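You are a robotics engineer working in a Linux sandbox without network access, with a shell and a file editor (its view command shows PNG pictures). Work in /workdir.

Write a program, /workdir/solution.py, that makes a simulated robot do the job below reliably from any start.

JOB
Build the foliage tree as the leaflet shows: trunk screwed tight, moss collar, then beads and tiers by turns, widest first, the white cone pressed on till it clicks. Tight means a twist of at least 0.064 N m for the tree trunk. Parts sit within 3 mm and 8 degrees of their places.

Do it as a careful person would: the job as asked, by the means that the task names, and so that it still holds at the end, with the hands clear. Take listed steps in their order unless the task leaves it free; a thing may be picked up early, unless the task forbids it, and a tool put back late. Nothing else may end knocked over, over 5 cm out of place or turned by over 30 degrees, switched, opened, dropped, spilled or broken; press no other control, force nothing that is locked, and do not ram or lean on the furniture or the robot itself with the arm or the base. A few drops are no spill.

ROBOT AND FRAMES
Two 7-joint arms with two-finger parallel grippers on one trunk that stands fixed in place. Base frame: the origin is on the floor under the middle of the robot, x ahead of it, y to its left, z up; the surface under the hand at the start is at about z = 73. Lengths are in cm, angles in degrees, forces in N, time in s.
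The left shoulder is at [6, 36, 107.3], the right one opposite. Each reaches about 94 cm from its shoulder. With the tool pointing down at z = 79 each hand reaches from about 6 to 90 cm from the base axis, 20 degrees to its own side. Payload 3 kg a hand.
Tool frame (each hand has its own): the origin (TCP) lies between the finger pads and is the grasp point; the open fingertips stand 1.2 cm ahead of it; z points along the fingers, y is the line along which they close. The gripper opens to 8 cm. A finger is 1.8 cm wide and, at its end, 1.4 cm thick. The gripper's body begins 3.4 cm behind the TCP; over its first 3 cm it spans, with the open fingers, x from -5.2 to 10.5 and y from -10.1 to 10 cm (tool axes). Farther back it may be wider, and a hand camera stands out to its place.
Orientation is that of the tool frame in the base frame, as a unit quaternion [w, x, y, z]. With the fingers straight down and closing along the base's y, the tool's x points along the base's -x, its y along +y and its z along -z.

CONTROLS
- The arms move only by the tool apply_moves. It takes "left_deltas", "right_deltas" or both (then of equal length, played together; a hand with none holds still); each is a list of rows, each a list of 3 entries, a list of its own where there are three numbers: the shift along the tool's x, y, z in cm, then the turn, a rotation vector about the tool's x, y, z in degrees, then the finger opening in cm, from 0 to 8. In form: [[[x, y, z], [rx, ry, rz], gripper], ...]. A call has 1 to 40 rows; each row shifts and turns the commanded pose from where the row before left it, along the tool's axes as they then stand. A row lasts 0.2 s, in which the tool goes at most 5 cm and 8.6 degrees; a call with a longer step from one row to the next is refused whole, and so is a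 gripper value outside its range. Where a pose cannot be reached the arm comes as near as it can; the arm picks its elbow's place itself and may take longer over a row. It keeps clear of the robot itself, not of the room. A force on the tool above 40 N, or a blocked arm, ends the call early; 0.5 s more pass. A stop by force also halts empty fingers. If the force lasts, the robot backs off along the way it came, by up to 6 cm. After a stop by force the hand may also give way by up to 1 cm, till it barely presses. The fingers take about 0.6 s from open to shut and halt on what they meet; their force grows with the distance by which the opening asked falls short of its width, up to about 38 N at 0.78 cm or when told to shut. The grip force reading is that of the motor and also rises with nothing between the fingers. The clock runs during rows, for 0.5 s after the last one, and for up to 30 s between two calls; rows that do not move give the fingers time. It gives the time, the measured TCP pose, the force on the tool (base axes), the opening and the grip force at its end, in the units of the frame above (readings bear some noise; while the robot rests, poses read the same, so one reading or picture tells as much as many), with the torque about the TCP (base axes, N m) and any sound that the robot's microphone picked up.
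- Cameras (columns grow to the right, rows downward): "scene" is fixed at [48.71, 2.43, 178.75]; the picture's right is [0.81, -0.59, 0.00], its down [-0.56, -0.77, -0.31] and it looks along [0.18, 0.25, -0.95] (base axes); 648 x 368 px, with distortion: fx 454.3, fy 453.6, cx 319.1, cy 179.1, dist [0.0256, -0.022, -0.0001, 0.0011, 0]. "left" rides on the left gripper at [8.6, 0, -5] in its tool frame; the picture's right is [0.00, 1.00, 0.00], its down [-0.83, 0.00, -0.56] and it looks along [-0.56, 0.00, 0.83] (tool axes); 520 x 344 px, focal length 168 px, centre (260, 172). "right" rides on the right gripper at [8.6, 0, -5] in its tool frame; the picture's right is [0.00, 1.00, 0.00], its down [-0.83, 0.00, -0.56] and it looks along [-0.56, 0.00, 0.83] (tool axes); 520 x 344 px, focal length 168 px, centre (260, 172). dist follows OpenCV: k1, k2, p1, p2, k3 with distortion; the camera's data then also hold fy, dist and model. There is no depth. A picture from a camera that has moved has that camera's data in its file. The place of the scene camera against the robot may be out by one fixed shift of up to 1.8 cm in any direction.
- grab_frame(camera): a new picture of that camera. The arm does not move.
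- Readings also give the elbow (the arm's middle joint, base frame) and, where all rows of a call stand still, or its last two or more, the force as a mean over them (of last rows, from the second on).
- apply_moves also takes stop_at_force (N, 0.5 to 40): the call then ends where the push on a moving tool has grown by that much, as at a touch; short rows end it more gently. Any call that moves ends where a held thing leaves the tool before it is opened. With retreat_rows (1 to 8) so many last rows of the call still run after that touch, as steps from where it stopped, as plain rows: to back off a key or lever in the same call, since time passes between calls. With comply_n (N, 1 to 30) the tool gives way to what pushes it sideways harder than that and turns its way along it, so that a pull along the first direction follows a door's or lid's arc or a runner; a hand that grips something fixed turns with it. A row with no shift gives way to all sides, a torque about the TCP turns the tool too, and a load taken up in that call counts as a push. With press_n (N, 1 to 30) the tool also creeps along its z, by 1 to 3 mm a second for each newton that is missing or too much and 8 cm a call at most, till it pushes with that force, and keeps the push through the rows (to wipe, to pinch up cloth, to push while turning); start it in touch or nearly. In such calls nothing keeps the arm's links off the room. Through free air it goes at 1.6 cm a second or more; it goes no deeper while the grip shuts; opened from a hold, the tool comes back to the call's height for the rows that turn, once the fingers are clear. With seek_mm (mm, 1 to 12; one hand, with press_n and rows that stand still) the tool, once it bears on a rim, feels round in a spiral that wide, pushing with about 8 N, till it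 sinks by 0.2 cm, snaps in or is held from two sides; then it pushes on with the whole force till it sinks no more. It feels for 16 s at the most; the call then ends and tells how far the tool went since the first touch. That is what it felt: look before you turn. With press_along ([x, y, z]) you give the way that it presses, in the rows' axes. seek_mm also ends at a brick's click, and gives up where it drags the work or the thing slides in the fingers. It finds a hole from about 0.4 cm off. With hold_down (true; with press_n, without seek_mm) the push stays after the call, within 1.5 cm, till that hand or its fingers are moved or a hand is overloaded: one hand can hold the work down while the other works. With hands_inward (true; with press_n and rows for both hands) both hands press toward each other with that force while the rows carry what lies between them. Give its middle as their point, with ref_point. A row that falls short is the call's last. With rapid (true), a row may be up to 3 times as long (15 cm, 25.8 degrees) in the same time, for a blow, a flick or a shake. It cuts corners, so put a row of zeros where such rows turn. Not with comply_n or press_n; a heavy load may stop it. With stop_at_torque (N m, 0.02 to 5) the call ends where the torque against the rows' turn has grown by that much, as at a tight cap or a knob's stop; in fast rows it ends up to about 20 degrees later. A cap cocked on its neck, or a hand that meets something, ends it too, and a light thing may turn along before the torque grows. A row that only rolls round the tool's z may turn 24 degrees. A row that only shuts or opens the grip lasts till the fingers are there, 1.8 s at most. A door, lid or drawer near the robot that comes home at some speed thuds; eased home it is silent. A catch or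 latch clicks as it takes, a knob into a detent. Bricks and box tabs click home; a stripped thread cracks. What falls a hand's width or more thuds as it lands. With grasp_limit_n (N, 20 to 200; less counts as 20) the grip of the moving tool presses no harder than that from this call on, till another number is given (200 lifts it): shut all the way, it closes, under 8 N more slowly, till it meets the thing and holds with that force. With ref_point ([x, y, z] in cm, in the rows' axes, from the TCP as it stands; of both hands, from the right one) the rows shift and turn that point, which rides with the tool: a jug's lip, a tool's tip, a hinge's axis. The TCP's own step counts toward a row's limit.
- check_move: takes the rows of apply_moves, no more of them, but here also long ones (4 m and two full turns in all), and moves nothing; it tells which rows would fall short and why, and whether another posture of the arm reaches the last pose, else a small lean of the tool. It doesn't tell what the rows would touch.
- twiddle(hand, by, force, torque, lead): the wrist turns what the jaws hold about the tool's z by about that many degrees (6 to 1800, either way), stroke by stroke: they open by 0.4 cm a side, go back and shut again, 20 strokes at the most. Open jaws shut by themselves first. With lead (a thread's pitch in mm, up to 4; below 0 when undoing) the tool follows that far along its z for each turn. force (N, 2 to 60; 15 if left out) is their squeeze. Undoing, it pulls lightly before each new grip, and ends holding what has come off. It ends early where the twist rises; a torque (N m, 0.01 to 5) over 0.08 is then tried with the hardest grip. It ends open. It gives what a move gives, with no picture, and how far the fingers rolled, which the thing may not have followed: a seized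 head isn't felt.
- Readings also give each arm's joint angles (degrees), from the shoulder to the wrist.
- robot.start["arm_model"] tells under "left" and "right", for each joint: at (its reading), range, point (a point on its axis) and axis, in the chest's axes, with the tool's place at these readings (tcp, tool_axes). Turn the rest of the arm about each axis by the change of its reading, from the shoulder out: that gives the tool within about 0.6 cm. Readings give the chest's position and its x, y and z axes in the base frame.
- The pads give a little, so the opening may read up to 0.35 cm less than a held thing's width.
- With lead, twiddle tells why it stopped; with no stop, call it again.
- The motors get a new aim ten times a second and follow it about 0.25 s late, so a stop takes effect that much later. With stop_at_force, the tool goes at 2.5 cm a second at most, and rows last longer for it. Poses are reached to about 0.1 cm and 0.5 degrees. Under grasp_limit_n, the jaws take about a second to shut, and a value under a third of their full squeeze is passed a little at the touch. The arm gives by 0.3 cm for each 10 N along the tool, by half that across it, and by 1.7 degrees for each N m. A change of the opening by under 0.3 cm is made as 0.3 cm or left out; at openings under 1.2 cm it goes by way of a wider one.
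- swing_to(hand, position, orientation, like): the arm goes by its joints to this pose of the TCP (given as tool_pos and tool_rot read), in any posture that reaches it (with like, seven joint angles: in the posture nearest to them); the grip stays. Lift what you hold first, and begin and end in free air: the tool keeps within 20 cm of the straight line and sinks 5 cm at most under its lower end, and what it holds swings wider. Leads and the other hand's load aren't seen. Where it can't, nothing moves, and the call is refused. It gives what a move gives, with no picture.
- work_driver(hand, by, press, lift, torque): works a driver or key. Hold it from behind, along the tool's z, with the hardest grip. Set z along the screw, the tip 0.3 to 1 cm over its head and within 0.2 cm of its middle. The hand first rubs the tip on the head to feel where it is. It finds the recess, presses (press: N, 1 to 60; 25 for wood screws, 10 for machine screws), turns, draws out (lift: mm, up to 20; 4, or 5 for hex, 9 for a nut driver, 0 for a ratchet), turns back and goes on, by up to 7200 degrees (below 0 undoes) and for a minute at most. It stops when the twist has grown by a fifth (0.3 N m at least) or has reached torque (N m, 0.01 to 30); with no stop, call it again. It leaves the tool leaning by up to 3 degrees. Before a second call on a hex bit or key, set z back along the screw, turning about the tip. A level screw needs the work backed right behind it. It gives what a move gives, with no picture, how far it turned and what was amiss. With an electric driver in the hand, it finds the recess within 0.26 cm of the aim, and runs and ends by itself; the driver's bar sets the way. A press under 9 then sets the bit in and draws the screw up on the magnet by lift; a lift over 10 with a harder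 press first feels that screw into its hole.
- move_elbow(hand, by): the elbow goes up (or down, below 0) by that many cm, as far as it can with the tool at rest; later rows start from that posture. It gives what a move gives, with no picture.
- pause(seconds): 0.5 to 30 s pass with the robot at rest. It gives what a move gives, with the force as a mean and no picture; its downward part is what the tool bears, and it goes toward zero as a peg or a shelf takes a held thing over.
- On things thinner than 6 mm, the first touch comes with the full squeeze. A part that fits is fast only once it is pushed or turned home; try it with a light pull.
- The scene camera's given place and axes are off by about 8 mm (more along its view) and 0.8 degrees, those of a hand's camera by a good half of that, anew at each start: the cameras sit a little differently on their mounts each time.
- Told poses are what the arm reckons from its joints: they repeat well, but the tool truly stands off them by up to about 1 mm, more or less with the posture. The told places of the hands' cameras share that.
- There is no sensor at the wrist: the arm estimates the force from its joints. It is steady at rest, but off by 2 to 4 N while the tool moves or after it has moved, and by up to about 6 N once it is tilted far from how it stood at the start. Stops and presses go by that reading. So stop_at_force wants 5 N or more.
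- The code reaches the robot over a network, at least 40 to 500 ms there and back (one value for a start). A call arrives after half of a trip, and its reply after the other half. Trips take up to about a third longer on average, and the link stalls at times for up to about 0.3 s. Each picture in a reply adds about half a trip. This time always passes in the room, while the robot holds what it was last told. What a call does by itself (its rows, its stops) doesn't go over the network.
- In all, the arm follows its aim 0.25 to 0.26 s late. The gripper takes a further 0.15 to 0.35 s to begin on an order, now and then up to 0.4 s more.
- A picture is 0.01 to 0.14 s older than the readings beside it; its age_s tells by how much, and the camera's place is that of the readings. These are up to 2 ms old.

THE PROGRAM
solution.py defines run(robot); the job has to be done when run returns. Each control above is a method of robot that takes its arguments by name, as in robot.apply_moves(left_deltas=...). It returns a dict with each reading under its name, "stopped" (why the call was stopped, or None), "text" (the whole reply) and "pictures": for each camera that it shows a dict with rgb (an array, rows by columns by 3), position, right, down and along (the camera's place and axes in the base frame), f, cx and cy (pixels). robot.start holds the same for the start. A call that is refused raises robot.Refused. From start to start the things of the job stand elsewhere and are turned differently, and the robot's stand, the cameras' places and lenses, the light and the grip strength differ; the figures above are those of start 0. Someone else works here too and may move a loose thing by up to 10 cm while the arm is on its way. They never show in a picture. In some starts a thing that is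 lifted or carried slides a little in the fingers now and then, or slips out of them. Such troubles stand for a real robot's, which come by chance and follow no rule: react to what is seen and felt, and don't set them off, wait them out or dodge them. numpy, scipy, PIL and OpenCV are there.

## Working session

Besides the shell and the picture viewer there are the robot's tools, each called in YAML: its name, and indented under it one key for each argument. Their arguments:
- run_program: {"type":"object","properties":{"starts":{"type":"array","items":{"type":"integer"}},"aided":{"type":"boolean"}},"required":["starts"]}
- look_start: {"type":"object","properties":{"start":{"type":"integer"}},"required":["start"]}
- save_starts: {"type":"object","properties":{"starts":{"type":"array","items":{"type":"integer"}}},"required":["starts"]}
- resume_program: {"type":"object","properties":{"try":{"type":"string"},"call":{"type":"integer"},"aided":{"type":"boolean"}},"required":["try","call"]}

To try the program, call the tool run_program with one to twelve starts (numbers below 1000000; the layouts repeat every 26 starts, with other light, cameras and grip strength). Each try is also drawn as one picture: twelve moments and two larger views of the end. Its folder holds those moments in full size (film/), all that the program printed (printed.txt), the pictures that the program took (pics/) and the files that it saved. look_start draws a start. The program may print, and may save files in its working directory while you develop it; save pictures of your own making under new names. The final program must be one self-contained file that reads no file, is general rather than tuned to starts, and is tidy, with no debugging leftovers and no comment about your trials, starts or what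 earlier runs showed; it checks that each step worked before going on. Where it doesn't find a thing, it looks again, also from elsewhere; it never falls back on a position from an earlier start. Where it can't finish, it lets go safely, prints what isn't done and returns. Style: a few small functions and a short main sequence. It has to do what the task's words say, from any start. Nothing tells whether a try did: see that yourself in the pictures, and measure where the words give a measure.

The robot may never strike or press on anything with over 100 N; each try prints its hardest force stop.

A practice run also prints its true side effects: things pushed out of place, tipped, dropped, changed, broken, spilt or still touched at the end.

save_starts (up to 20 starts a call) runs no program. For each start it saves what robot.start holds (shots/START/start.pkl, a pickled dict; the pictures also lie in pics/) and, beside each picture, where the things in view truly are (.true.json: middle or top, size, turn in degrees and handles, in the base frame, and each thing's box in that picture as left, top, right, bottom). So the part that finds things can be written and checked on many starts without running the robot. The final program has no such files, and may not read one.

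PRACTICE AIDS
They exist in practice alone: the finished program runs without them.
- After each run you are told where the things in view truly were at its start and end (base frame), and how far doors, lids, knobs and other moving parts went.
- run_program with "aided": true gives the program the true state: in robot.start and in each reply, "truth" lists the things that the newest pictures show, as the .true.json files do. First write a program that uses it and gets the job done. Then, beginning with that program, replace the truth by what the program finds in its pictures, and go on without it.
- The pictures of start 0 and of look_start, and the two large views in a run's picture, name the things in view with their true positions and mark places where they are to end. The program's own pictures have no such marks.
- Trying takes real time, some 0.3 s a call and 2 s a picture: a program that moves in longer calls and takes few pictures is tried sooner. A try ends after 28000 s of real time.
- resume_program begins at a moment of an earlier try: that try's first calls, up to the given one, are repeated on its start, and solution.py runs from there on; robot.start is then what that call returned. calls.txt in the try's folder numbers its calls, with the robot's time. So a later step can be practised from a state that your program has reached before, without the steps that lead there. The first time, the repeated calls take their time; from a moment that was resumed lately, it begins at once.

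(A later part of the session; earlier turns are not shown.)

run_program:
  starts: [0,1,2,3,4,5,113,114,115,116,117,118]
  aided: true

```text
start 0: the program crashed; ended at 119 s after 60 calls; force stops 0; side effects: none; picture: runs/016_start0/film.png
truly, at the start (base frame, cm): moss collar middle [67.2, 40.0, 74.6], turned -90.0 degrees; spacer bead middle [79.7, 33.3, 74.7], turned -90.0 degrees; widest tier middle [82.7, 58.0, 75.2], turned -90.0 degrees; spacer bead middle [79.6, 27.5, 74.7], turned -90.0 degrees; wide tier middle [83.7, -3.5, 74.9], turned -90.0 degrees; spacer bead middle [79.7, 21.7, 74.7], turned -90.0 degrees; middle tier middle [81.7, 11.3, 75.2], turned -90.0 degrees; spacer bead middle [70.2, 9.0, 74.7], turned -90.0 degrees; narrow tier middle [79.7, 42.7, 74.9], turned -90.0 degrees; spacer bead middle [72.3, 3.0, 74.7], turned -90.0 degrees; narrowest tier middle [69.2, 50.0, 75.2], turned -90.0 degrees; tree trunk middle [67.7, 16.0, 81.7], turned -90.0 degrees; white cone topper middle [85.4, 30.5, 76.2], turned -90.0 degrees; concrete tree base middle [67.7, 27.5, 76.8], turned -90.0 degrees
truly, at the end (base frame, cm): moss collar middle [67.2, 40.0, 74.6], turned -90.0 degrees; spacer bead middle [79.7, 33.3, 74.7], turned -90.0 degrees; widest tier middle [82.7, 58.0, 75.2], turned -90.0 degrees; spacer bead middle [79.6, 27.5, 74.7], turned -90.0 degrees; wide tier middle [83.7, -3.5, 74.9], turned -90.0 degrees; spacer bead middle [79.7, 21.7, 74.7], turned -90.0 degrees; middle tier middle [81.7, 11.3, 75.2], turned -90.0 degrees; spacer bead middle [70.2, 9.0, 74.7], turned -90.0 degrees; narrow tier middle [79.7, 42.7, 74.9], turned -90.0 degrees; spacer bead middle [72.3, 3.0, 74.7], turned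 -90.0 degrees; narrowest tier middle [69.2, 50.0, 75.2], turned -90.0 degrees; tree trunk middle [67.7, 16.0, 81.7], turned -90.0 degrees; white cone topper middle [85.4, 30.5, 76.2], turned -90.0 degrees; tree board middle [76.2, 27.5, 75.0], turned -90.0 degrees; concrete tree base middle [67.7, 27.5, 76.8], turned -90.0 degrees; tree leaflet middle [104.3, 28.9, 86.3], turned -90.0 degrees
Traceback (most recent call last):
  File "solution.py", line 941, in run
    try: _run(LOG)
         ~~~~^^^^^
  File "solution.py", line 841, in run
    job.advance()
    ~~~~~~~~~~~^^
  File "solution.py", line 737, in advance
    return self.relocate(self.examine(cramped))
                         ~~~~~~~~~~~~^^^^^^^^^
  File "solution.py", line 913, in new
    r = old(self, *a, **k)
  File "solution.py", line 563, in examine
    guesses = [part] * (kind is not TRUNK and score < 0.55) + [part, Part(kind, part.ends[::-1])] * (not part.stands)
              ~~~~~~~^~~~~~~~~~~~~~~~~~~~~~~~~~~~~~~~~~~~~~
TypeError: can't multiply sequence by non-int of type 'numpy.bool'

start 1: the program crashed; ended at 135 s after 63 calls; force stops 0; side effects: none; picture: runs/016_start1/film.png
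truly, at the start (base frame, cm): moss collar middle [67.2, 40.0, 74.6], turned -90.0 degrees; spacer bead middle [79.7, 33.3, 74.7], turned -90.0 degrees; widest tier middle [82.7, 58.0, 75.2], turned -90.0 degrees; spacer bead middle [79.6, 27.5, 74.7], turned -90.0 degrees; wide tier middle [83.7, -3.5, 74.9], turned -90.0 degrees; spacer bead middle [79.7, 21.7, 74.7], turned -90.0 degrees; middle tier middle [81.7, 11.3, 75.2], turned -90.0 degrees; spacer bead middle [70.2, 9.0, 74.7], turned -90.0 degrees; narrow tier middle [79.7, 42.7, 74.9], turned -90.0 degrees; spacer bead middle [72.3, 3.0, 74.7], turned -90.0 degrees; narrowest tier middle [69.2, 50.0, 75.2], turned -90.0 degrees; tree trunk middle [67.7, 16.0, 81.7], turned -90.0 degrees; white cone topper middle [85.4, 30.5, 76.2], turned -90.0 degrees; concrete tree base middle [67.7, 27.5, 76.8], turned -90.0 degrees
truly, at the end (base frame, cm): moss collar middle [67.2, 40.0, 74.6], turned -90.0 degrees; spacer bead middle [79.7, 33.3, 74.7], turned -90.0 degrees; widest tier middle [82.7, 58.0, 75.2], turned -90.0 degrees; spacer bead middle [79.6, 27.5, 74.7], turned -90.0 degrees; wide tier middle [83.7, -3.5, 74.9], turned -90.0 degrees; spacer bead middle [79.7, 21.7, 74.7], turned -90.0 degrees; middle tier middle [81.7, 11.3, 75.2], turned -90.0 degrees; spacer bead middle [70.2, 9.0, 74.7], turned -90.0 degrees; narrow tier middle [79.7, 42.7, 74.9], turned -90.0 degrees; spacer bead middle [72.3, 3.0, 74.7], turned -90.0 degrees; narrowest tier middle [69.2, 50.0, 75.2], turned -90.0 degrees; tree trunk middle [67.7, 16.0, 81.7], turned -90.0 degrees; white cone topper middle [85.4, 30.5, 76.2], turned -90.0 degrees; tree board middle [76.2, 27.5, 75.0], turned -90.0 degrees; concrete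 tree base middle [67.7, 27.5, 76.8], turned -90.0 degrees; tree leaflet middle [104.3, 28.9, 86.3], turned -90.0 degrees
Traceback (most recent call last):
  File "solution.py", line 941, in run
    try: _run(LOG)
         ~~~~^^^^^
  File "solution.py", line 841, in run
    job.advance()
    ~~~~~~~~~~~^^
  File "solution.py", line 737, in advance
    return self.relocate(self.examine(cramped))
                         ~~~~~~~~~~~~^^^^^^^^^
  File "solution.py", line 913, in new
    r = old(self, *a, **k)
  File "solution.py", line 563, in examine
    guesses = [part] * (kind is not TRUNK and score < 0.55) + [part, Part(kind, part.ends[::-1])] * (not part.stands)
              ~~~~~~~^~~~~~~~~~~~~~~~~~~~~~~~~~~~~~~~~~~~~~
TypeError: can't multiply sequence by non-int of type 'numpy.bool'

start 2: the program crashed; ended at 121 s after 63 calls; force stops 0; side effects: none; picture: runs/016_start2/film.png
truly, at the start (base frame, cm): moss collar middle [67.2, 40.0, 74.6], turned -90.0 degrees; spacer bead middle [79.7, 33.3, 74.7], turned -90.0 degrees; widest tier middle [82.7, 58.0, 75.2], turned -90.0 degrees; spacer bead middle [79.6, 27.5, 74.7], turned -90.0 degrees; wide tier middle [83.7, -3.5, 74.9], turned -90.0 degrees; spacer bead middle [79.7, 21.7, 74.7], turned -90.0 degrees; middle tier middle [81.7, 11.3, 75.2], turned -90.0 degrees; spacer bead middle [70.2, 9.0, 74.7], turned -90.0 degrees; narrow tier middle [79.7, 42.7, 74.9], turned -90.0 degrees; spacer bead middle [72.3, 3.0, 74.7], turned -90.0 degrees; narrowest tier middle [69.2, 50.0, 75.2], turned -90.0 degrees; tree trunk middle [67.7, 16.0, 81.7], turned -90.0 degrees; white cone topper middle [85.4, 30.5, 76.2], turned -90.0 degrees
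truly, at the end (base frame, cm): moss collar middle [67.2, 40.0, 74.6], turned -90.0 degrees; spacer bead middle [79.7, 33.3, 74.7], turned -90.0 degrees; widest tier middle [82.7, 58.0, 75.2], turned -90.0 degrees; spacer bead middle [79.6, 27.5, 74.7], turned -90.0 degrees; wide tier middle [83.7, -3.5, 74.9], turned -90.0 degrees; spacer bead middle [79.7, 21.7, 74.7], turned -90.0 degrees; middle tier middle [81.7, 11.3, 75.2], turned -90.0 degrees; spacer bead middle [70.2, 9.0, 74.7], turned -90.0 degrees; narrow tier middle [79.7, 42.7, 74.9], turned -90.0 degrees; spacer bead middle [72.3, 3.0, 74.7], turned -90.0 degrees; narrowest tier middle [69.2, 50.0, 75.2], turned -90.0 degrees; tree trunk middle [67.7, 16.0, 81.7], turned -90.0 degrees; white cone topper middle [85.4, 30.5, 76.2], turned -90.0 degrees; tree board middle [76.2, 27.5, 75.0], turned -90.0 degrees; concrete tree base middle [67.7, 27.5, 76.8], turned -90.0 degrees; tree leaflet middle [104.3, 28.9, 86.3], turned -90.0 degrees
Traceback (most recent call last):
  File "solution.py", line 941, in run
    try: _run(LOG)
         ~~~~^^^^^
  File "solution.py", line 841, in run
    job.advance()
    ~~~~~~~~~~~^^
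  File "solution.py", line 737, in advance
    return self.relocate(self.examine(cramped))
                         ~~~~~~~~~~~~^^^^^^^^^
  File "solution.py", line 913, in new
    r = old(self, *a, **k)
  File "solution.py", line 563, in examine
    guesses = [part] * (kind is not TRUNK and score < 0.55) + [part, Part(kind, part.ends[::-1])] * (not part.stands)
              ~~~~~~~^~~~~~~~~~~~~~~~~~~~~~~~~~~~~~~~~~~~~~
TypeError: can't multiply sequence by non-int of type 'numpy.bool'

start 3: the program crashed; ended at 120 s after 63 calls; force stops 0; side effects: none; picture: runs/016_start3/film.png
truly, at the start (base frame, cm): moss collar middle [67.2, 40.0, 74.6], turned -90.0 degrees; spacer bead middle [79.7, 33.3, 74.7], turned -90.0 degrees; widest tier middle [82.7, 58.0, 75.2], turned -90.0 degrees; spacer bead middle [79.6, 27.5, 74.7], turned -90.0 degrees; wide tier middle [83.7, -3.5, 74.9], turned -90.0 degrees; spacer bead middle [79.7, 21.7, 74.7], turned -90.0 degrees; middle tier middle [81.7, 11.3, 75.2], turned -90.0 degrees; spacer bead middle [70.2, 9.0, 74.7], turned -90.0 degrees; narrow tier middle [79.7, 42.7, 74.9], turned -90.0 degrees; spacer bead middle [72.3, 3.0, 74.7], turned -90.0 degrees; narrowest tier middle [69.2, 50.0, 75.2], turned -90.0 degrees; tree trunk middle [67.7, 16.0, 81.7], turned -90.0 degrees; white cone topper middle [85.4, 30.5, 76.2], turned -90.0 degrees; concrete tree base middle [67.7, 27.5, 76.8], turned -90.0 degrees; tree board middle [76.2, 27.5, 75.0], turned -90.0 degrees
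truly, at the end (base frame, cm): moss collar middle [67.2, 40.0, 74.6], turned -90.0 degrees; spacer bead middle [79.7, 33.3, 74.7], turned -90.0 degrees; widest tier middle [82.7, 58.0, 75.2], turned -90.0 degrees; spacer bead middle [79.6, 27.5, 74.7], turned -90.0 degrees; wide tier middle [83.7, -3.5, 74.9], turned -90.0 degrees; spacer bead middle [79.7, 21.7, 74.7], turned -90.0 degrees; middle tier middle [81.7, 11.3, 75.2], turned -90.0 degrees; spacer bead middle [70.2, 9.0, 74.7], turned -90.0 degrees; narrow tier middle [79.7, 42.7, 74.9], turned -90.0 degrees; spacer bead middle [72.3, 3.0, 74.7], turned -90.0 degrees; narrowest tier middle [69.2, 50.0, 75.2], turned -90.0 degrees; tree trunk middle [67.7, 16.0, 81.7], turned -90.0 degrees; white cone topper middle [85.4, 30.5, 76.2], turned -90.0 degrees; tree board middle [76.2, 27.5, 75.0], turned -90.0 degrees; concrete tree base middle [67.7, 27.5, 76.8], turned -90.0 degrees; tree leaflet middle [104.3, 28.9, 86.3], turned -90.0 degrees
Traceback (most recent call last):
  File "solution.py", line 941, in run
    try: _run(LOG)
         ~~~~^^^^^
  File "solution.py", line 841, in run
    job.advance()
    ~~~~~~~~~~~^^
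  File "solution.py", line 737, in advance
    return self.relocate(self.examine(cramped))
                         ~~~~~~~~~~~~^^^^^^^^^
  File "solution.py", line 913, in new
    r = old(self, *a, **k)
  File "solution.py", line 563, in examine
    guesses = [part] * (kind is not TRUNK and score < 0.55) + [part, Part(kind, part.ends[::-1])] * (not part.stands)
              ~~~~~~~^~~~~~~~~~~~~~~~~~~~~~~~~~~~~~~~~~~~~~
TypeError: can't multiply sequence by non-int of type 'numpy.bool'

start 4: the program crashed; ended at 117 s after 60 calls; force stops 0; side effects: none; picture: runs/016_start4/film.png
truly, at the start (base frame, cm): moss collar middle [67.2, 40.0, 74.6], turned -90.0 degrees; spacer bead middle [79.7, 33.3, 74.7], turned -90.0 degrees; widest tier middle [82.7, 58.0, 75.2], turned -90.0 degrees; spacer bead middle [79.6, 27.5, 74.7], turned -90.0 degrees; wide tier middle [83.7, -3.5, 74.9], turned -90.0 degrees; spacer bead middle [79.7, 21.7, 74.7], turned -90.0 degrees; middle tier middle [81.7, 11.3, 75.2], turned -90.0 degrees; spacer bead middle [70.2, 9.0, 74.7], turned -90.0 degrees; narrow tier middle [79.7, 42.7, 74.9], turned -90.0 degrees; spacer bead middle [72.3, 3.0, 74.7], turned -90.0 degrees; narrowest tier middle [69.2, 50.0, 75.2], turned -90.0 degrees; tree trunk middle [67.7, 16.0, 81.7], turned -90.0 degrees; white cone topper middle [85.4, 30.5, 76.2], turned -90.0 degrees; concrete tree base middle [67.7, 27.5, 76.8], turned -90.0 degrees; tree board middle [76.2, 27.5, 75.0], turned -90.0 degrees
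truly, at the end (base frame, cm): moss collar middle [67.2, 40.0, 74.6], turned -90.0 degrees; spacer bead middle [79.7, 33.3, 74.7], turned -90.0 degrees; widest tier middle [82.7, 58.0, 75.2], turned -90.0 degrees; spacer bead middle [79.6, 27.5, 74.7], turned -90.0 degrees; wide tier middle [83.7, -3.5, 74.9], turned -90.0 degrees; spacer bead middle [79.7, 21.7, 74.7], turned -90.0 degrees; middle tier middle [81.7, 11.3, 75.2], turned -90.0 degrees; spacer bead middle [70.2, 9.0, 74.7], turned -90.0 degrees; narrow tier middle [79.7, 42.7, 74.9], turned -90.0 degrees; spacer bead middle [72.3, 3.0, 74.7], turned -90.0 degrees; narrowest tier middle [69.2, 50.0, 75.2], turned -90.0 degrees; tree trunk middle [67.7, 16.0, 81.7], turned -90.0 degrees; white cone topper middle [85.4, 30.5, 76.2], turned -90.0 degrees; tree board middle [76.2, 27.5, 75.0], turned -90.0 degrees; concrete tree base middle [67.7, 27.5, 76.8], turned -90.0 degrees; tree leaflet middle [104.3, 28.9, 86.3], turned -90.0 degrees
Traceback (most recent call last):
  File "solution.py", line 941, in run
    try: _run(LOG)
         ~~~~^^^^^
  File "solution.py", line 841, in run
    job.advance()
    ~~~~~~~~~~~^^
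  File "solution.py", line 737, in advance
    return self.relocate(self.examine(cramped))
                         ~~~~~~~~~~~~^^^^^^^^^
  File "solution.py", line 913, in new
    r = old(self, *a, **k)
  File "solution.py", line 563, in examine
    guesses = [part] * (kind is not TRUNK and score < 0.55) + [part, Part(kind, part.ends[::-1])] * (not part.stands)
              ~~~~~~~^~~~~~~~~~~~~~~~~~~~~~~~~~~~~~~~~~~~~~
TypeError: can't multiply sequence by non-int of type 'numpy.bool'

start 5: the program crashed; ended at 119 s after 63 calls; force stops 0; side effects: none; picture: runs/016_start5/film.png
truly, at the start (base frame, cm): moss collar middle [67.2, 40.0, 74.6], turned -90.0 degrees; spacer bead middle [79.7, 33.3, 74.7], turned -90.0 degrees; widest tier middle [82.7, 58.0, 75.2], turned -90.0 degrees; spacer bead middle [79.6, 27.5, 74.7], turned -90.0 degrees; wide tier middle [83.7, -3.5, 74.9], turned -90.0 degrees; spacer bead middle [79.7, 21.7, 74.7], turned -90.0 degrees; middle tier middle [81.7, 11.3, 75.2], turned -90.0 degrees; spacer bead middle [70.2, 9.0, 74.7], turned -90.0 degrees; narrow tier middle [79.7, 42.7, 74.9], turned -90.0 degrees; spacer bead middle [72.3, 3.0, 74.7], turned -90.0 degrees; narrowest tier middle [69.2, 50.0, 75.2], turned -90.0 degrees; tree trunk middle [67.7, 16.0, 81.7], turned -90.0 degrees; white cone topper middle [85.4, 30.5, 76.2], turned -90.0 degrees; concrete tree base middle [67.7, 27.5, 76.8], turned -90.0 degrees; tree board middle [76.2, 27.5, 75.0], turned -90.0 degrees
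truly, at the end (base frame, cm): moss collar middle [67.2, 40.0, 74.6], turned -90.0 degrees; spacer bead middle [79.7, 33.3, 74.7], turned -90.0 degrees; widest tier middle [82.7, 58.0, 75.2], turned -90.0 degrees; spacer bead middle [79.6, 27.5, 74.7], turned -90.0 degrees; wide tier middle [83.7, -3.5, 74.9], turned -90.0 degrees; spacer bead middle [79.7, 21.7, 74.7], turned -90.0 degrees; middle tier middle [81.7, 11.3, 75.2], turned -90.0 degrees; spacer bead middle [70.2, 9.0, 74.7], turned -90.0 degrees; narrow tier middle [79.7, 42.7, 74.9], turned -90.0 degrees; spacer bead middle [72.3, 3.0, 74.7], turned -90.0 degrees; narrowest tier middle [69.2, 50.0, 75.2], turned -90.0 degrees; tree trunk middle [67.7, 16.0, 81.7], turned -90.0 degrees; white cone topper middle [85.4, 30.5, 76.2], turned -90.0 degrees; tree board middle [76.2, 27.5, 75.0], turned -90.0 degrees; concrete tree base middle [67.7, 27.5, 76.8], turned -90.0 degrees; tree leaflet middle [104.3, 28.9, 86.3], turned -90.0 degrees
Traceback (most recent call last):
  File "solution.py", line 941, in run
    try: _run(LOG)
         ~~~~^^^^^
  File "solution.py", line 841, in run
    job.advance()
    ~~~~~~~~~~~^^
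  File "solution.py", line 737, in advance
    return self.relocate(self.examine(cramped))
                         ~~~~~~~~~~~~^^^^^^^^^
  File "solution.py", line 913, in new
    r = old(self, *a, **k)
  File "solution.py", line 563, in examine
    guesses = [part] * (kind is not TRUNK and score < 0.55) + [part, Part(kind, part.ends[::-1])] * (not part.stands)
              ~~~~~~~^~~~~~~~~~~~~~~~~~~~~~~~~~~~~~~~~~~~~~
TypeError: can't multiply sequence by non-int of type 'numpy.bool'

start 113: the program crashed; ended at 137 s after 63 calls; force stops 0; side effects: none; picture: runs/016_start113/film.png
truly, at the start (base frame, cm): moss collar middle [67.2, 40.0, 74.6], turned -90.0 degrees; spacer bead middle [79.7, 33.3, 74.7], turned -90.0 degrees; widest tier middle [82.7, 58.0, 75.2], turned -90.0 degrees; spacer bead middle [79.6, 27.5, 74.7], turned -90.0 degrees; wide tier middle [83.7, -3.5, 74.9], turned -90.0 degrees; spacer bead middle [79.7, 21.7, 74.7], turned -90.0 degrees; middle tier middle [81.7, 11.3, 75.2], turned -90.0 degrees; spacer bead middle [70.2, 9.0, 74.7], turned -90.0 degrees; narrow tier middle [79.7, 42.7, 74.9], turned -90.0 degrees; spacer bead middle [72.3, 3.0, 74.7], turned -90.0 degrees; narrowest tier middle [69.2, 50.0, 75.2], turned -90.0 degrees; tree trunk middle [67.7, 16.0, 81.7], turned -90.0 degrees; white cone topper middle [85.4, 30.5, 76.2], turned -90.0 degrees; concrete tree base middle [67.7, 27.5, 76.8], turned -90.0 degrees
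truly, at the end (base frame, cm): moss collar middle [67.2, 40.0, 74.6], turned -90.0 degrees; spacer bead middle [79.7, 33.3, 74.7], turned -90.0 degrees; widest tier middle [82.7, 58.0, 75.2], turned -90.0 degrees; spacer bead middle [79.6, 27.5, 74.7], turned -90.0 degrees; wide tier middle [83.7, -3.5, 74.9], turned -90.0 degrees; spacer bead middle [79.7, 21.7, 74.7], turned -90.0 degrees; middle tier middle [81.7, 11.3, 75.2], turned -90.0 degrees; spacer bead middle [70.2, 9.0, 74.7], turned -90.0 degrees; narrow tier middle [79.7, 42.7, 74.9], turned -90.0 degrees; spacer bead middle [72.3, 3.0, 74.7], turned -90.0 degrees; narrowest tier middle [69.2, 50.0, 75.2], turned -90.0 degrees; tree trunk middle [67.7, 16.0, 81.7], turned -90.0 degrees; white cone topper middle [85.4, 30.5, 76.2], turned -90.0 degrees; tree board middle [76.2, 27.5, 75.0], turned -90.0 degrees; concrete tree base middle [67.7, 27.5, 76.8], turned -90.0 degrees; tree leaflet middle [104.3, 28.9, 86.3], turned -90.0 degrees
Traceback (most recent call last):
  File "solution.py", line 941, in run
    try: _run(LOG)
         ~~~~^^^^^
  File "solution.py", line 841, in run
    job.advance()
    ~~~~~~~~~~~^^
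  File "solution.py", line 737, in advance
    return self.relocate(self.examine(cramped))
                         ~~~~~~~~~~~~^^^^^^^^^
  File "solution.py", line 913, in new
    r = old(self, *a, **k)
  File "solution.py", line 563, in examine
    guesses = [part] * (kind is not TRUNK and score < 0.55) + [part, Part(kind, part.ends[::-1])] * (not part.stands)
              ~~~~~~~^~~~~~~~~~~~~~~~~~~~~~~~~~~~~~~~~~~~~~
TypeError: can't multiply sequence by non-int of type 'numpy.bool'

start 114: the program crashed; ended at 122 s after 63 calls; force stops 0; side effects: none; picture: runs/016_start114/film.png
truly, at the start (base frame, cm): moss collar middle [67.2, 40.0, 74.6], turned -90.0 degrees; spacer bead middle [79.7, 33.3, 74.7], turned -90.0 degrees; widest tier middle [82.7, 58.0, 75.2], turned -90.0 degrees; spacer bead middle [79.6, 27.5, 74.7], turned -90.0 degrees; wide tier middle [83.7, -3.5, 74.9], turned -90.0 degrees; spacer bead middle [79.7, 21.7, 74.7], turned -90.0 degrees; middle tier middle [81.7, 11.3, 75.2], turned -90.0 degrees; spacer bead middle [70.2, 9.0, 74.7], turned -90.0 degrees; narrow tier middle [79.7, 42.7, 74.9], turned -90.0 degrees; spacer bead middle [72.3, 3.0, 74.7], turned -90.0 degrees; narrowest tier middle [69.2, 50.0, 75.2], turned -90.0 degrees; tree trunk middle [67.7, 16.0, 81.7], turned -90.0 degrees; white cone topper middle [85.4, 30.5, 76.2], turned -90.0 degrees; concrete tree base middle [67.7, 27.5, 76.8], turned -90.0 degrees; tree board middle [76.2, 27.5, 75.0], turned -90.0 degrees
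truly, at the end (base frame, cm): moss collar middle [67.2, 40.0, 74.6], turned -90.0 degrees; spacer bead middle [79.7, 33.3, 74.7], turned -90.0 degrees; widest tier middle [82.7, 58.0, 75.2], turned -90.0 degrees; spacer bead middle [79.6, 27.5, 74.7], turned -90.0 degrees; wide tier middle [83.7, -3.5, 74.9], turned -90.0 degrees; spacer bead middle [79.7, 21.7, 74.7], turned -90.0 degrees; middle tier middle [81.7, 11.3, 75.2], turned -90.0 degrees; spacer bead middle [70.2, 9.0, 74.7], turned -90.0 degrees; narrow tier middle [79.7, 42.7, 74.9], turned -90.0 degrees; spacer bead middle [72.3, 3.0, 74.7], turned -90.0 degrees; narrowest tier middle [69.2, 50.0, 75.2], turned -90.0 degrees; tree trunk middle [67.7, 16.0, 81.7], turned -90.0 degrees; white cone topper middle [85.4, 30.5, 76.2], turned -90.0 degrees; tree board middle [76.2, 27.5, 75.0], turned -90.0 degrees; concrete tree base middle [67.7, 27.5, 76.8], turned -90.0 degrees; tree leaflet middle [104.3, 28.9, 86.3], turned -90.0 degrees
Traceback (most recent call last):
  File "solution.py", line 941, in run
    try: _run(LOG)
         ~~~~^^^^^
  File "solution.py", line 841, in run
    job.advance()
    ~~~~~~~~~~~^^
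  File "solution.py", line 737, in advance
    return self.relocate(self.examine(cramped))
                         ~~~~~~~~~~~~^^^^^^^^^
  File "solution.py", line 913, in new
    r = old(self, *a, **k)
  File "solution.py", line 563, in examine
    guesses = [part] * (kind is not TRUNK and score < 0.55) + [part, Part(kind, part.ends[::-1])] * (not part.stands)
              ~~~~~~~^~~~~~~~~~~~~~~~~~~~~~~~~~~~~~~~~~~~~~
TypeError: can't multiply sequence by non-int of type 'numpy.bool'

start 115: the program crashed; ended at 113 s after 60 calls; force stops 0; side effects: none; picture: runs/016_start115/film.png
truly, at the start (base frame, cm): moss collar middle [67.2, 40.0, 74.6], turned -90.0 degrees; spacer bead middle [79.7, 33.3, 74.7], turned -90.0 degrees; widest tier middle [82.7, 58.0, 75.2], turned -90.0 degrees; spacer bead middle [79.6, 27.5, 74.7], turned -90.0 degrees; wide tier middle [83.7, -3.5, 74.9], turned -90.0 degrees; spacer bead middle [79.7, 21.7, 74.7], turned -90.0 degrees; middle tier middle [81.7, 11.3, 75.2], turned -90.0 degrees; spacer bead middle [70.2, 9.0, 74.7], turned -90.0 degrees; narrow tier middle [79.7, 42.7, 74.9], turned -90.0 degrees; spacer bead middle [72.3, 3.0, 74.7], turned -90.0 degrees; narrowest tier middle [69.2, 50.0, 75.2], turned -90.0 degrees; tree trunk middle [67.7, 16.0, 81.7], turned -90.0 degrees; white cone topper middle [85.4, 30.5, 76.2], turned -90.0 degrees; concrete tree base middle [67.7, 27.5, 76.8], turned -90.0 degrees
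truly, at the end (base frame, cm): moss collar middle [67.2, 40.0, 74.6], turned -90.0 degrees; spacer bead middle [79.7, 33.3, 74.7], turned -90.0 degrees; widest tier middle [82.7, 58.0, 75.2], turned -90.0 degrees; spacer bead middle [79.6, 27.5, 74.7], turned -90.0 degrees; wide tier middle [83.7, -3.5, 74.9], turned -90.0 degrees; spacer bead middle [79.7, 21.7, 74.7], turned -90.0 degrees; middle tier middle [81.7, 11.3, 75.2], turned -90.0 degrees; spacer bead middle [70.2, 9.0, 74.7], turned -90.0 degrees; narrow tier middle [79.7, 42.7, 74.9], turned -90.0 degrees; spacer bead middle [72.3, 3.0, 74.7], turned -90.0 degrees; narrowest tier middle [69.2, 50.0, 75.2], turned -90.0 degrees; tree trunk middle [67.7, 16.0, 81.7], turned -90.0 degrees; white cone topper middle [85.4, 30.5, 76.2], turned -90.0 degrees; tree board middle [76.2, 27.5, 75.0], turned -90.0 degrees; concrete tree base middle [67.7, 27.5, 76.8], turned -90.0 degrees; tree leaflet middle [104.3, 28.9, 86.3], turned -90.0 degrees
Traceback (most recent call last):
  File "solution.py", line 941, in run
    try: _run(LOG)
         ~~~~^^^^^
  File "solution.py", line 841, in run
    job.advance()
    ~~~~~~~~~~~^^
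  File "solution.py", line 737, in advance
    return self.relocate(self.examine(cramped))
                         ~~~~~~~~~~~~^^^^^^^^^
  File "solution.py", line 913, in new
    r = old(self, *a, **k)
  File "solution.py", line 563, in examine
    guesses = [part] * (kind is not TRUNK and score < 0.55) + [part, Part(kind, part.ends[::-1])] * (not part.stands)
              ~~~~~~~^~~~~~~~~~~~~~~~~~~~~~~~~~~~~~~~~~~~~~
TypeError: can't multiply sequence by non-int of type 'numpy.bool'

start 116: the program crashed; ended at 125 s after 63 calls; force stops 0; side effects: none; picture: runs/016_start116/film.png
truly, at the start (base frame, cm): moss collar middle [67.2, 40.0, 74.6], turned -90.0 degrees; spacer bead middle [79.7, 33.3, 74.7], turned -90.0 degrees; widest tier middle [82.7, 58.0, 75.2], turned -90.0 degrees; spacer bead middle [79.6, 27.5, 74.7], turned -90.0 degrees; wide tier middle [83.7, -3.5, 74.9], turned -90.0 degrees; spacer bead middle [79.7, 21.7, 74.7], turned -90.0 degrees; middle tier middle [81.7, 11.3, 75.2], turned -90.0 degrees; spacer bead middle [70.2, 9.0, 74.7], turned -90.0 degrees; narrow tier middle [79.7, 42.7, 74.9], turned -90.0 degrees; spacer bead middle [72.3, 3.0, 74.7], turned -90.0 degrees; narrowest tier middle [69.2, 50.0, 75.2], turned -90.0 degrees; tree trunk middle [67.7, 16.0, 81.7], turned -90.0 degrees; white cone topper middle [85.4, 30.5, 76.2], turned -90.0 degrees; concrete tree base middle [67.7, 27.5, 76.8], turned -90.0 degrees; tree board middle [76.2, 27.5, 75.0], turned -90.0 degrees
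truly, at the end (base frame, cm): moss collar middle [67.2, 40.0, 74.6], turned -90.0 degrees; spacer bead middle [79.7, 33.3, 74.7], turned -90.0 degrees; widest tier middle [82.7, 58.0, 75.2], turned -90.0 degrees; spacer bead middle [84.5, 24.8, 74.7], turned -102.0 degrees; wide tier middle [83.7, -3.5, 74.9], turned -90.0 degrees; spacer bead middle [79.7, 21.7, 74.7], turned -90.0 degrees; middle tier middle [81.7, 11.3, 75.2], turned -90.0 degrees; spacer bead middle [70.2, 9.0, 74.7], turned -90.0 degrees; narrow tier middle [79.7, 42.7, 74.9], turned -90.0 degrees; spacer bead middle [72.3, 3.0, 74.7], turned -90.0 degrees; narrowest tier middle [69.2, 50.0, 75.2], turned -90.0 degrees; tree trunk middle [67.7, 16.0, 81.7], turned -90.0 degrees; white cone topper middle [85.4, 30.5, 76.2], turned -90.0 degrees; tree board middle [76.2, 27.5, 75.0], turned -90.0 degrees; concrete tree base middle [67.7, 27.5, 76.8], turned -90.0 degrees; tree leaflet middle [104.3, 28.9, 86.3], turned -90.0 degrees
Traceback (most recent call last):
  File "solution.py", line 941, in run
    try: _run(LOG)
         ~~~~^^^^^
  File "solution.py", line 841, in run
    job.advance()
    ~~~~~~~~~~~^^
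  File "solution.py", line 737, in advance
    return self.relocate(self.examine(cramped))
                         ~~~~~~~~~~~~^^^^^^^^^
  File "solution.py", line 913, in new
    r = old(self, *a, **k)
  File "solution.py", line 563, in examine
    guesses = [part] * (kind is not TRUNK and score < 0.55) + [part, Part(kind, part.ends[::-1])] * (not part.stands)
              ~~~~~~~^~~~~~~~~~~~~~~~~~~~~~~~~~~~~~~~~~~~~~
TypeError: can't multiply sequence by non-int of type 'numpy.bool'

start 117: the program crashed; ended at 136 s after 63 calls; force stops 0; side effects: none; picture: runs/016_start117/film.png
truly, at the start (base frame, cm): moss collar middle [67.2, 40.0, 74.6], turned -90.0 degrees; spacer bead middle [79.7, 33.3, 74.7], turned -90.0 degrees; widest tier middle [82.7, 58.0, 75.2], turned -90.0 degrees; spacer bead middle [79.6, 27.5, 74.7], turned -90.0 degrees; wide tier middle [83.7, -3.5, 74.9], turned -90.0 degrees; spacer bead middle [79.7, 21.7, 74.7], turned -90.0 degrees; middle tier middle [81.7, 11.3, 75.2], turned -90.0 degrees; spacer bead middle [70.2, 9.0, 74.7], turned -90.0 degrees; narrow tier middle [79.7, 42.7, 74.9], turned -90.0 degrees; spacer bead middle [72.3, 3.0, 74.7], turned -90.0 degrees; narrowest tier middle [69.2, 50.0, 75.2], turned -90.0 degrees; tree trunk middle [67.7, 16.0, 81.7], turned -90.0 degrees; white cone topper middle [85.4, 30.5, 76.2], turned -90.0 degrees; concrete tree base middle [67.7, 27.5, 76.8], turned -90.0 degrees
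truly, at the end (base frame, cm): moss collar middle [67.2, 40.0, 74.6], turned -90.0 degrees; spacer bead middle [79.7, 33.3, 74.7], turned -90.0 degrees; widest tier middle [82.7, 58.0, 75.2], turned -90.0 degrees; spacer bead middle [79.6, 27.5, 74.7], turned -90.0 degrees; wide tier middle [83.7, -3.5, 74.9], turned -90.0 degrees; spacer bead middle [79.7, 21.7, 74.7], turned -90.0 degrees; middle tier middle [81.7, 11.3, 75.2], turned -90.0 degrees; spacer bead middle [70.2, 9.0, 74.7], turned -90.0 degrees; narrow tier middle [79.7, 42.7, 74.9], turned -90.0 degrees; spacer bead middle [72.3, 3.0, 74.7], turned -90.0 degrees; narrowest tier middle [69.2, 50.0, 75.2], turned -90.0 degrees; tree trunk middle [67.7, 16.0, 81.7], turned -90.0 degrees; white cone topper middle [85.4, 30.5, 76.2], turned -90.0 degrees; tree board middle [76.2, 27.5, 75.0], turned -90.0 degrees; concrete tree base middle [67.7, 27.5, 76.8], turned -90.0 degrees; tree leaflet middle [104.3, 28.9, 86.3], turned -90.0 degrees
Traceback (most recent call last):
  File "solution.py", line 941, in run
    try: _run(LOG)
         ~~~~^^^^^
  File "solution.py", line 841, in run
    job.advance()
    ~~~~~~~~~~~^^
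  File "solution.py", line 737, in advance
    return self.relocate(self.examine(cramped))
                         ~~~~~~~~~~~~^^^^^^^^^
  File "solution.py", line 913, in new
    r = old(self, *a, **k)
  File "solution.py", line 563, in examine
    guesses = [part] * (kind is not TRUNK and score < 0.55) + [part, Part(kind, part.ends[::-1])] * (not part.stands)
              ~~~~~~~^~~~~~~~~~~~~~~~~~~~~~~~~~~~~~~~~~~~~~
TypeError: can't multiply sequence by non-int of type 'numpy.bool'

start 118: the program crashed; ended at 123 s after 63 calls; force stops 0; side effects: none; picture: runs/016_start118/film.png
truly, at the start (base frame, cm): moss collar middle [67.2, 40.0, 74.6], turned -90.0 degrees; spacer bead middle [79.7, 33.3, 74.7], turned -90.0 degrees; widest tier middle [82.7, 58.0, 75.2], turned -90.0 degrees; spacer bead middle [79.6, 27.5, 74.7], turned -90.0 degrees; wide tier middle [83.7, -3.5, 74.9], turned -90.0 degrees; spacer bead middle [79.7, 21.7, 74.7], turned -90.0 degrees; middle tier middle [81.7, 11.3, 75.2], turned -90.0 degrees; spacer bead middle [70.2, 9.0, 74.7], turned -90.0 degrees; narrow tier middle [79.7, 42.7, 74.9], turned -90.0 degrees; spacer bead middle [72.3, 3.0, 74.7], turned -90.0 degrees; narrowest tier middle [69.2, 50.0, 75.2], turned -90.0 degrees; tree trunk middle [67.7, 16.0, 81.7], turned -90.0 degrees; white cone topper middle [85.4, 30.5, 76.2], turned -90.0 degrees; concrete tree base middle [67.7, 27.5, 76.8], turned -90.0 degrees; tree board middle [76.2, 27.5, 75.0], turned -90.0 degrees
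truly, at the end (base frame, cm): moss collar middle [67.2, 40.0, 74.6], turned -90.0 degrees; spacer bead middle [79.7, 33.3, 74.7], turned -90.0 degrees; widest tier middle [82.7, 58.0, 75.2], turned -90.0 degrees; spacer bead middle [79.6, 27.5, 74.7], turned -90.0 degrees; wide tier middle [83.7, -3.5, 74.9], turned -90.0 degrees; spacer bead middle [79.7, 21.7, 74.7], turned -90.0 degrees; middle tier middle [81.7, 11.3, 75.2], turned -90.0 degrees; spacer bead middle [70.2, 9.0, 74.7], turned -90.0 degrees; narrow tier middle [79.7, 42.7, 74.9], turned -90.0 degrees; spacer bead middle [72.3, 3.0, 74.7], turned -90.0 degrees; narrowest tier middle [69.2, 50.0, 75.2], turned -90.0 degrees; tree trunk middle [67.7, 16.0, 81.7], turned -90.0 degrees; white cone topper middle [85.4, 30.5, 76.2], turned -90.0 degrees; tree board middle [76.2, 27.5, 75.0], turned -90.0 degrees; concrete tree base middle [67.7, 27.5, 76.8], turned -90.0 degrees; tree leaflet middle [104.3, 28.9, 86.3], turned -90.0 degrees
Traceback (most recent call last):
  File "solution.py", line 941, in run
    try: _run(LOG)
         ~~~~^^^^^
  File "solution.py", line 841, in run
    job.advance()
    ~~~~~~~~~~~^^
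  File "solution.py", line 737, in advance
    return self.relocate(self.examine(cramped))
                         ~~~~~~~~~~~~^^^^^^^^^
  File "solution.py", line 913, in new
    r = old(self, *a, **k)
  File "solution.py", line 563, in examine
    guesses = [part] * (kind is not TRUNK and score < 0.55) + [part, Part(kind, part.ends[::-1])] * (not part.stands)
              ~~~~~~~^~~~~~~~~~~~~~~~~~~~~~~~~~~~~~~~~~~~~~
TypeError: can't multiply sequence by non-int of type 'numpy.bool'
```

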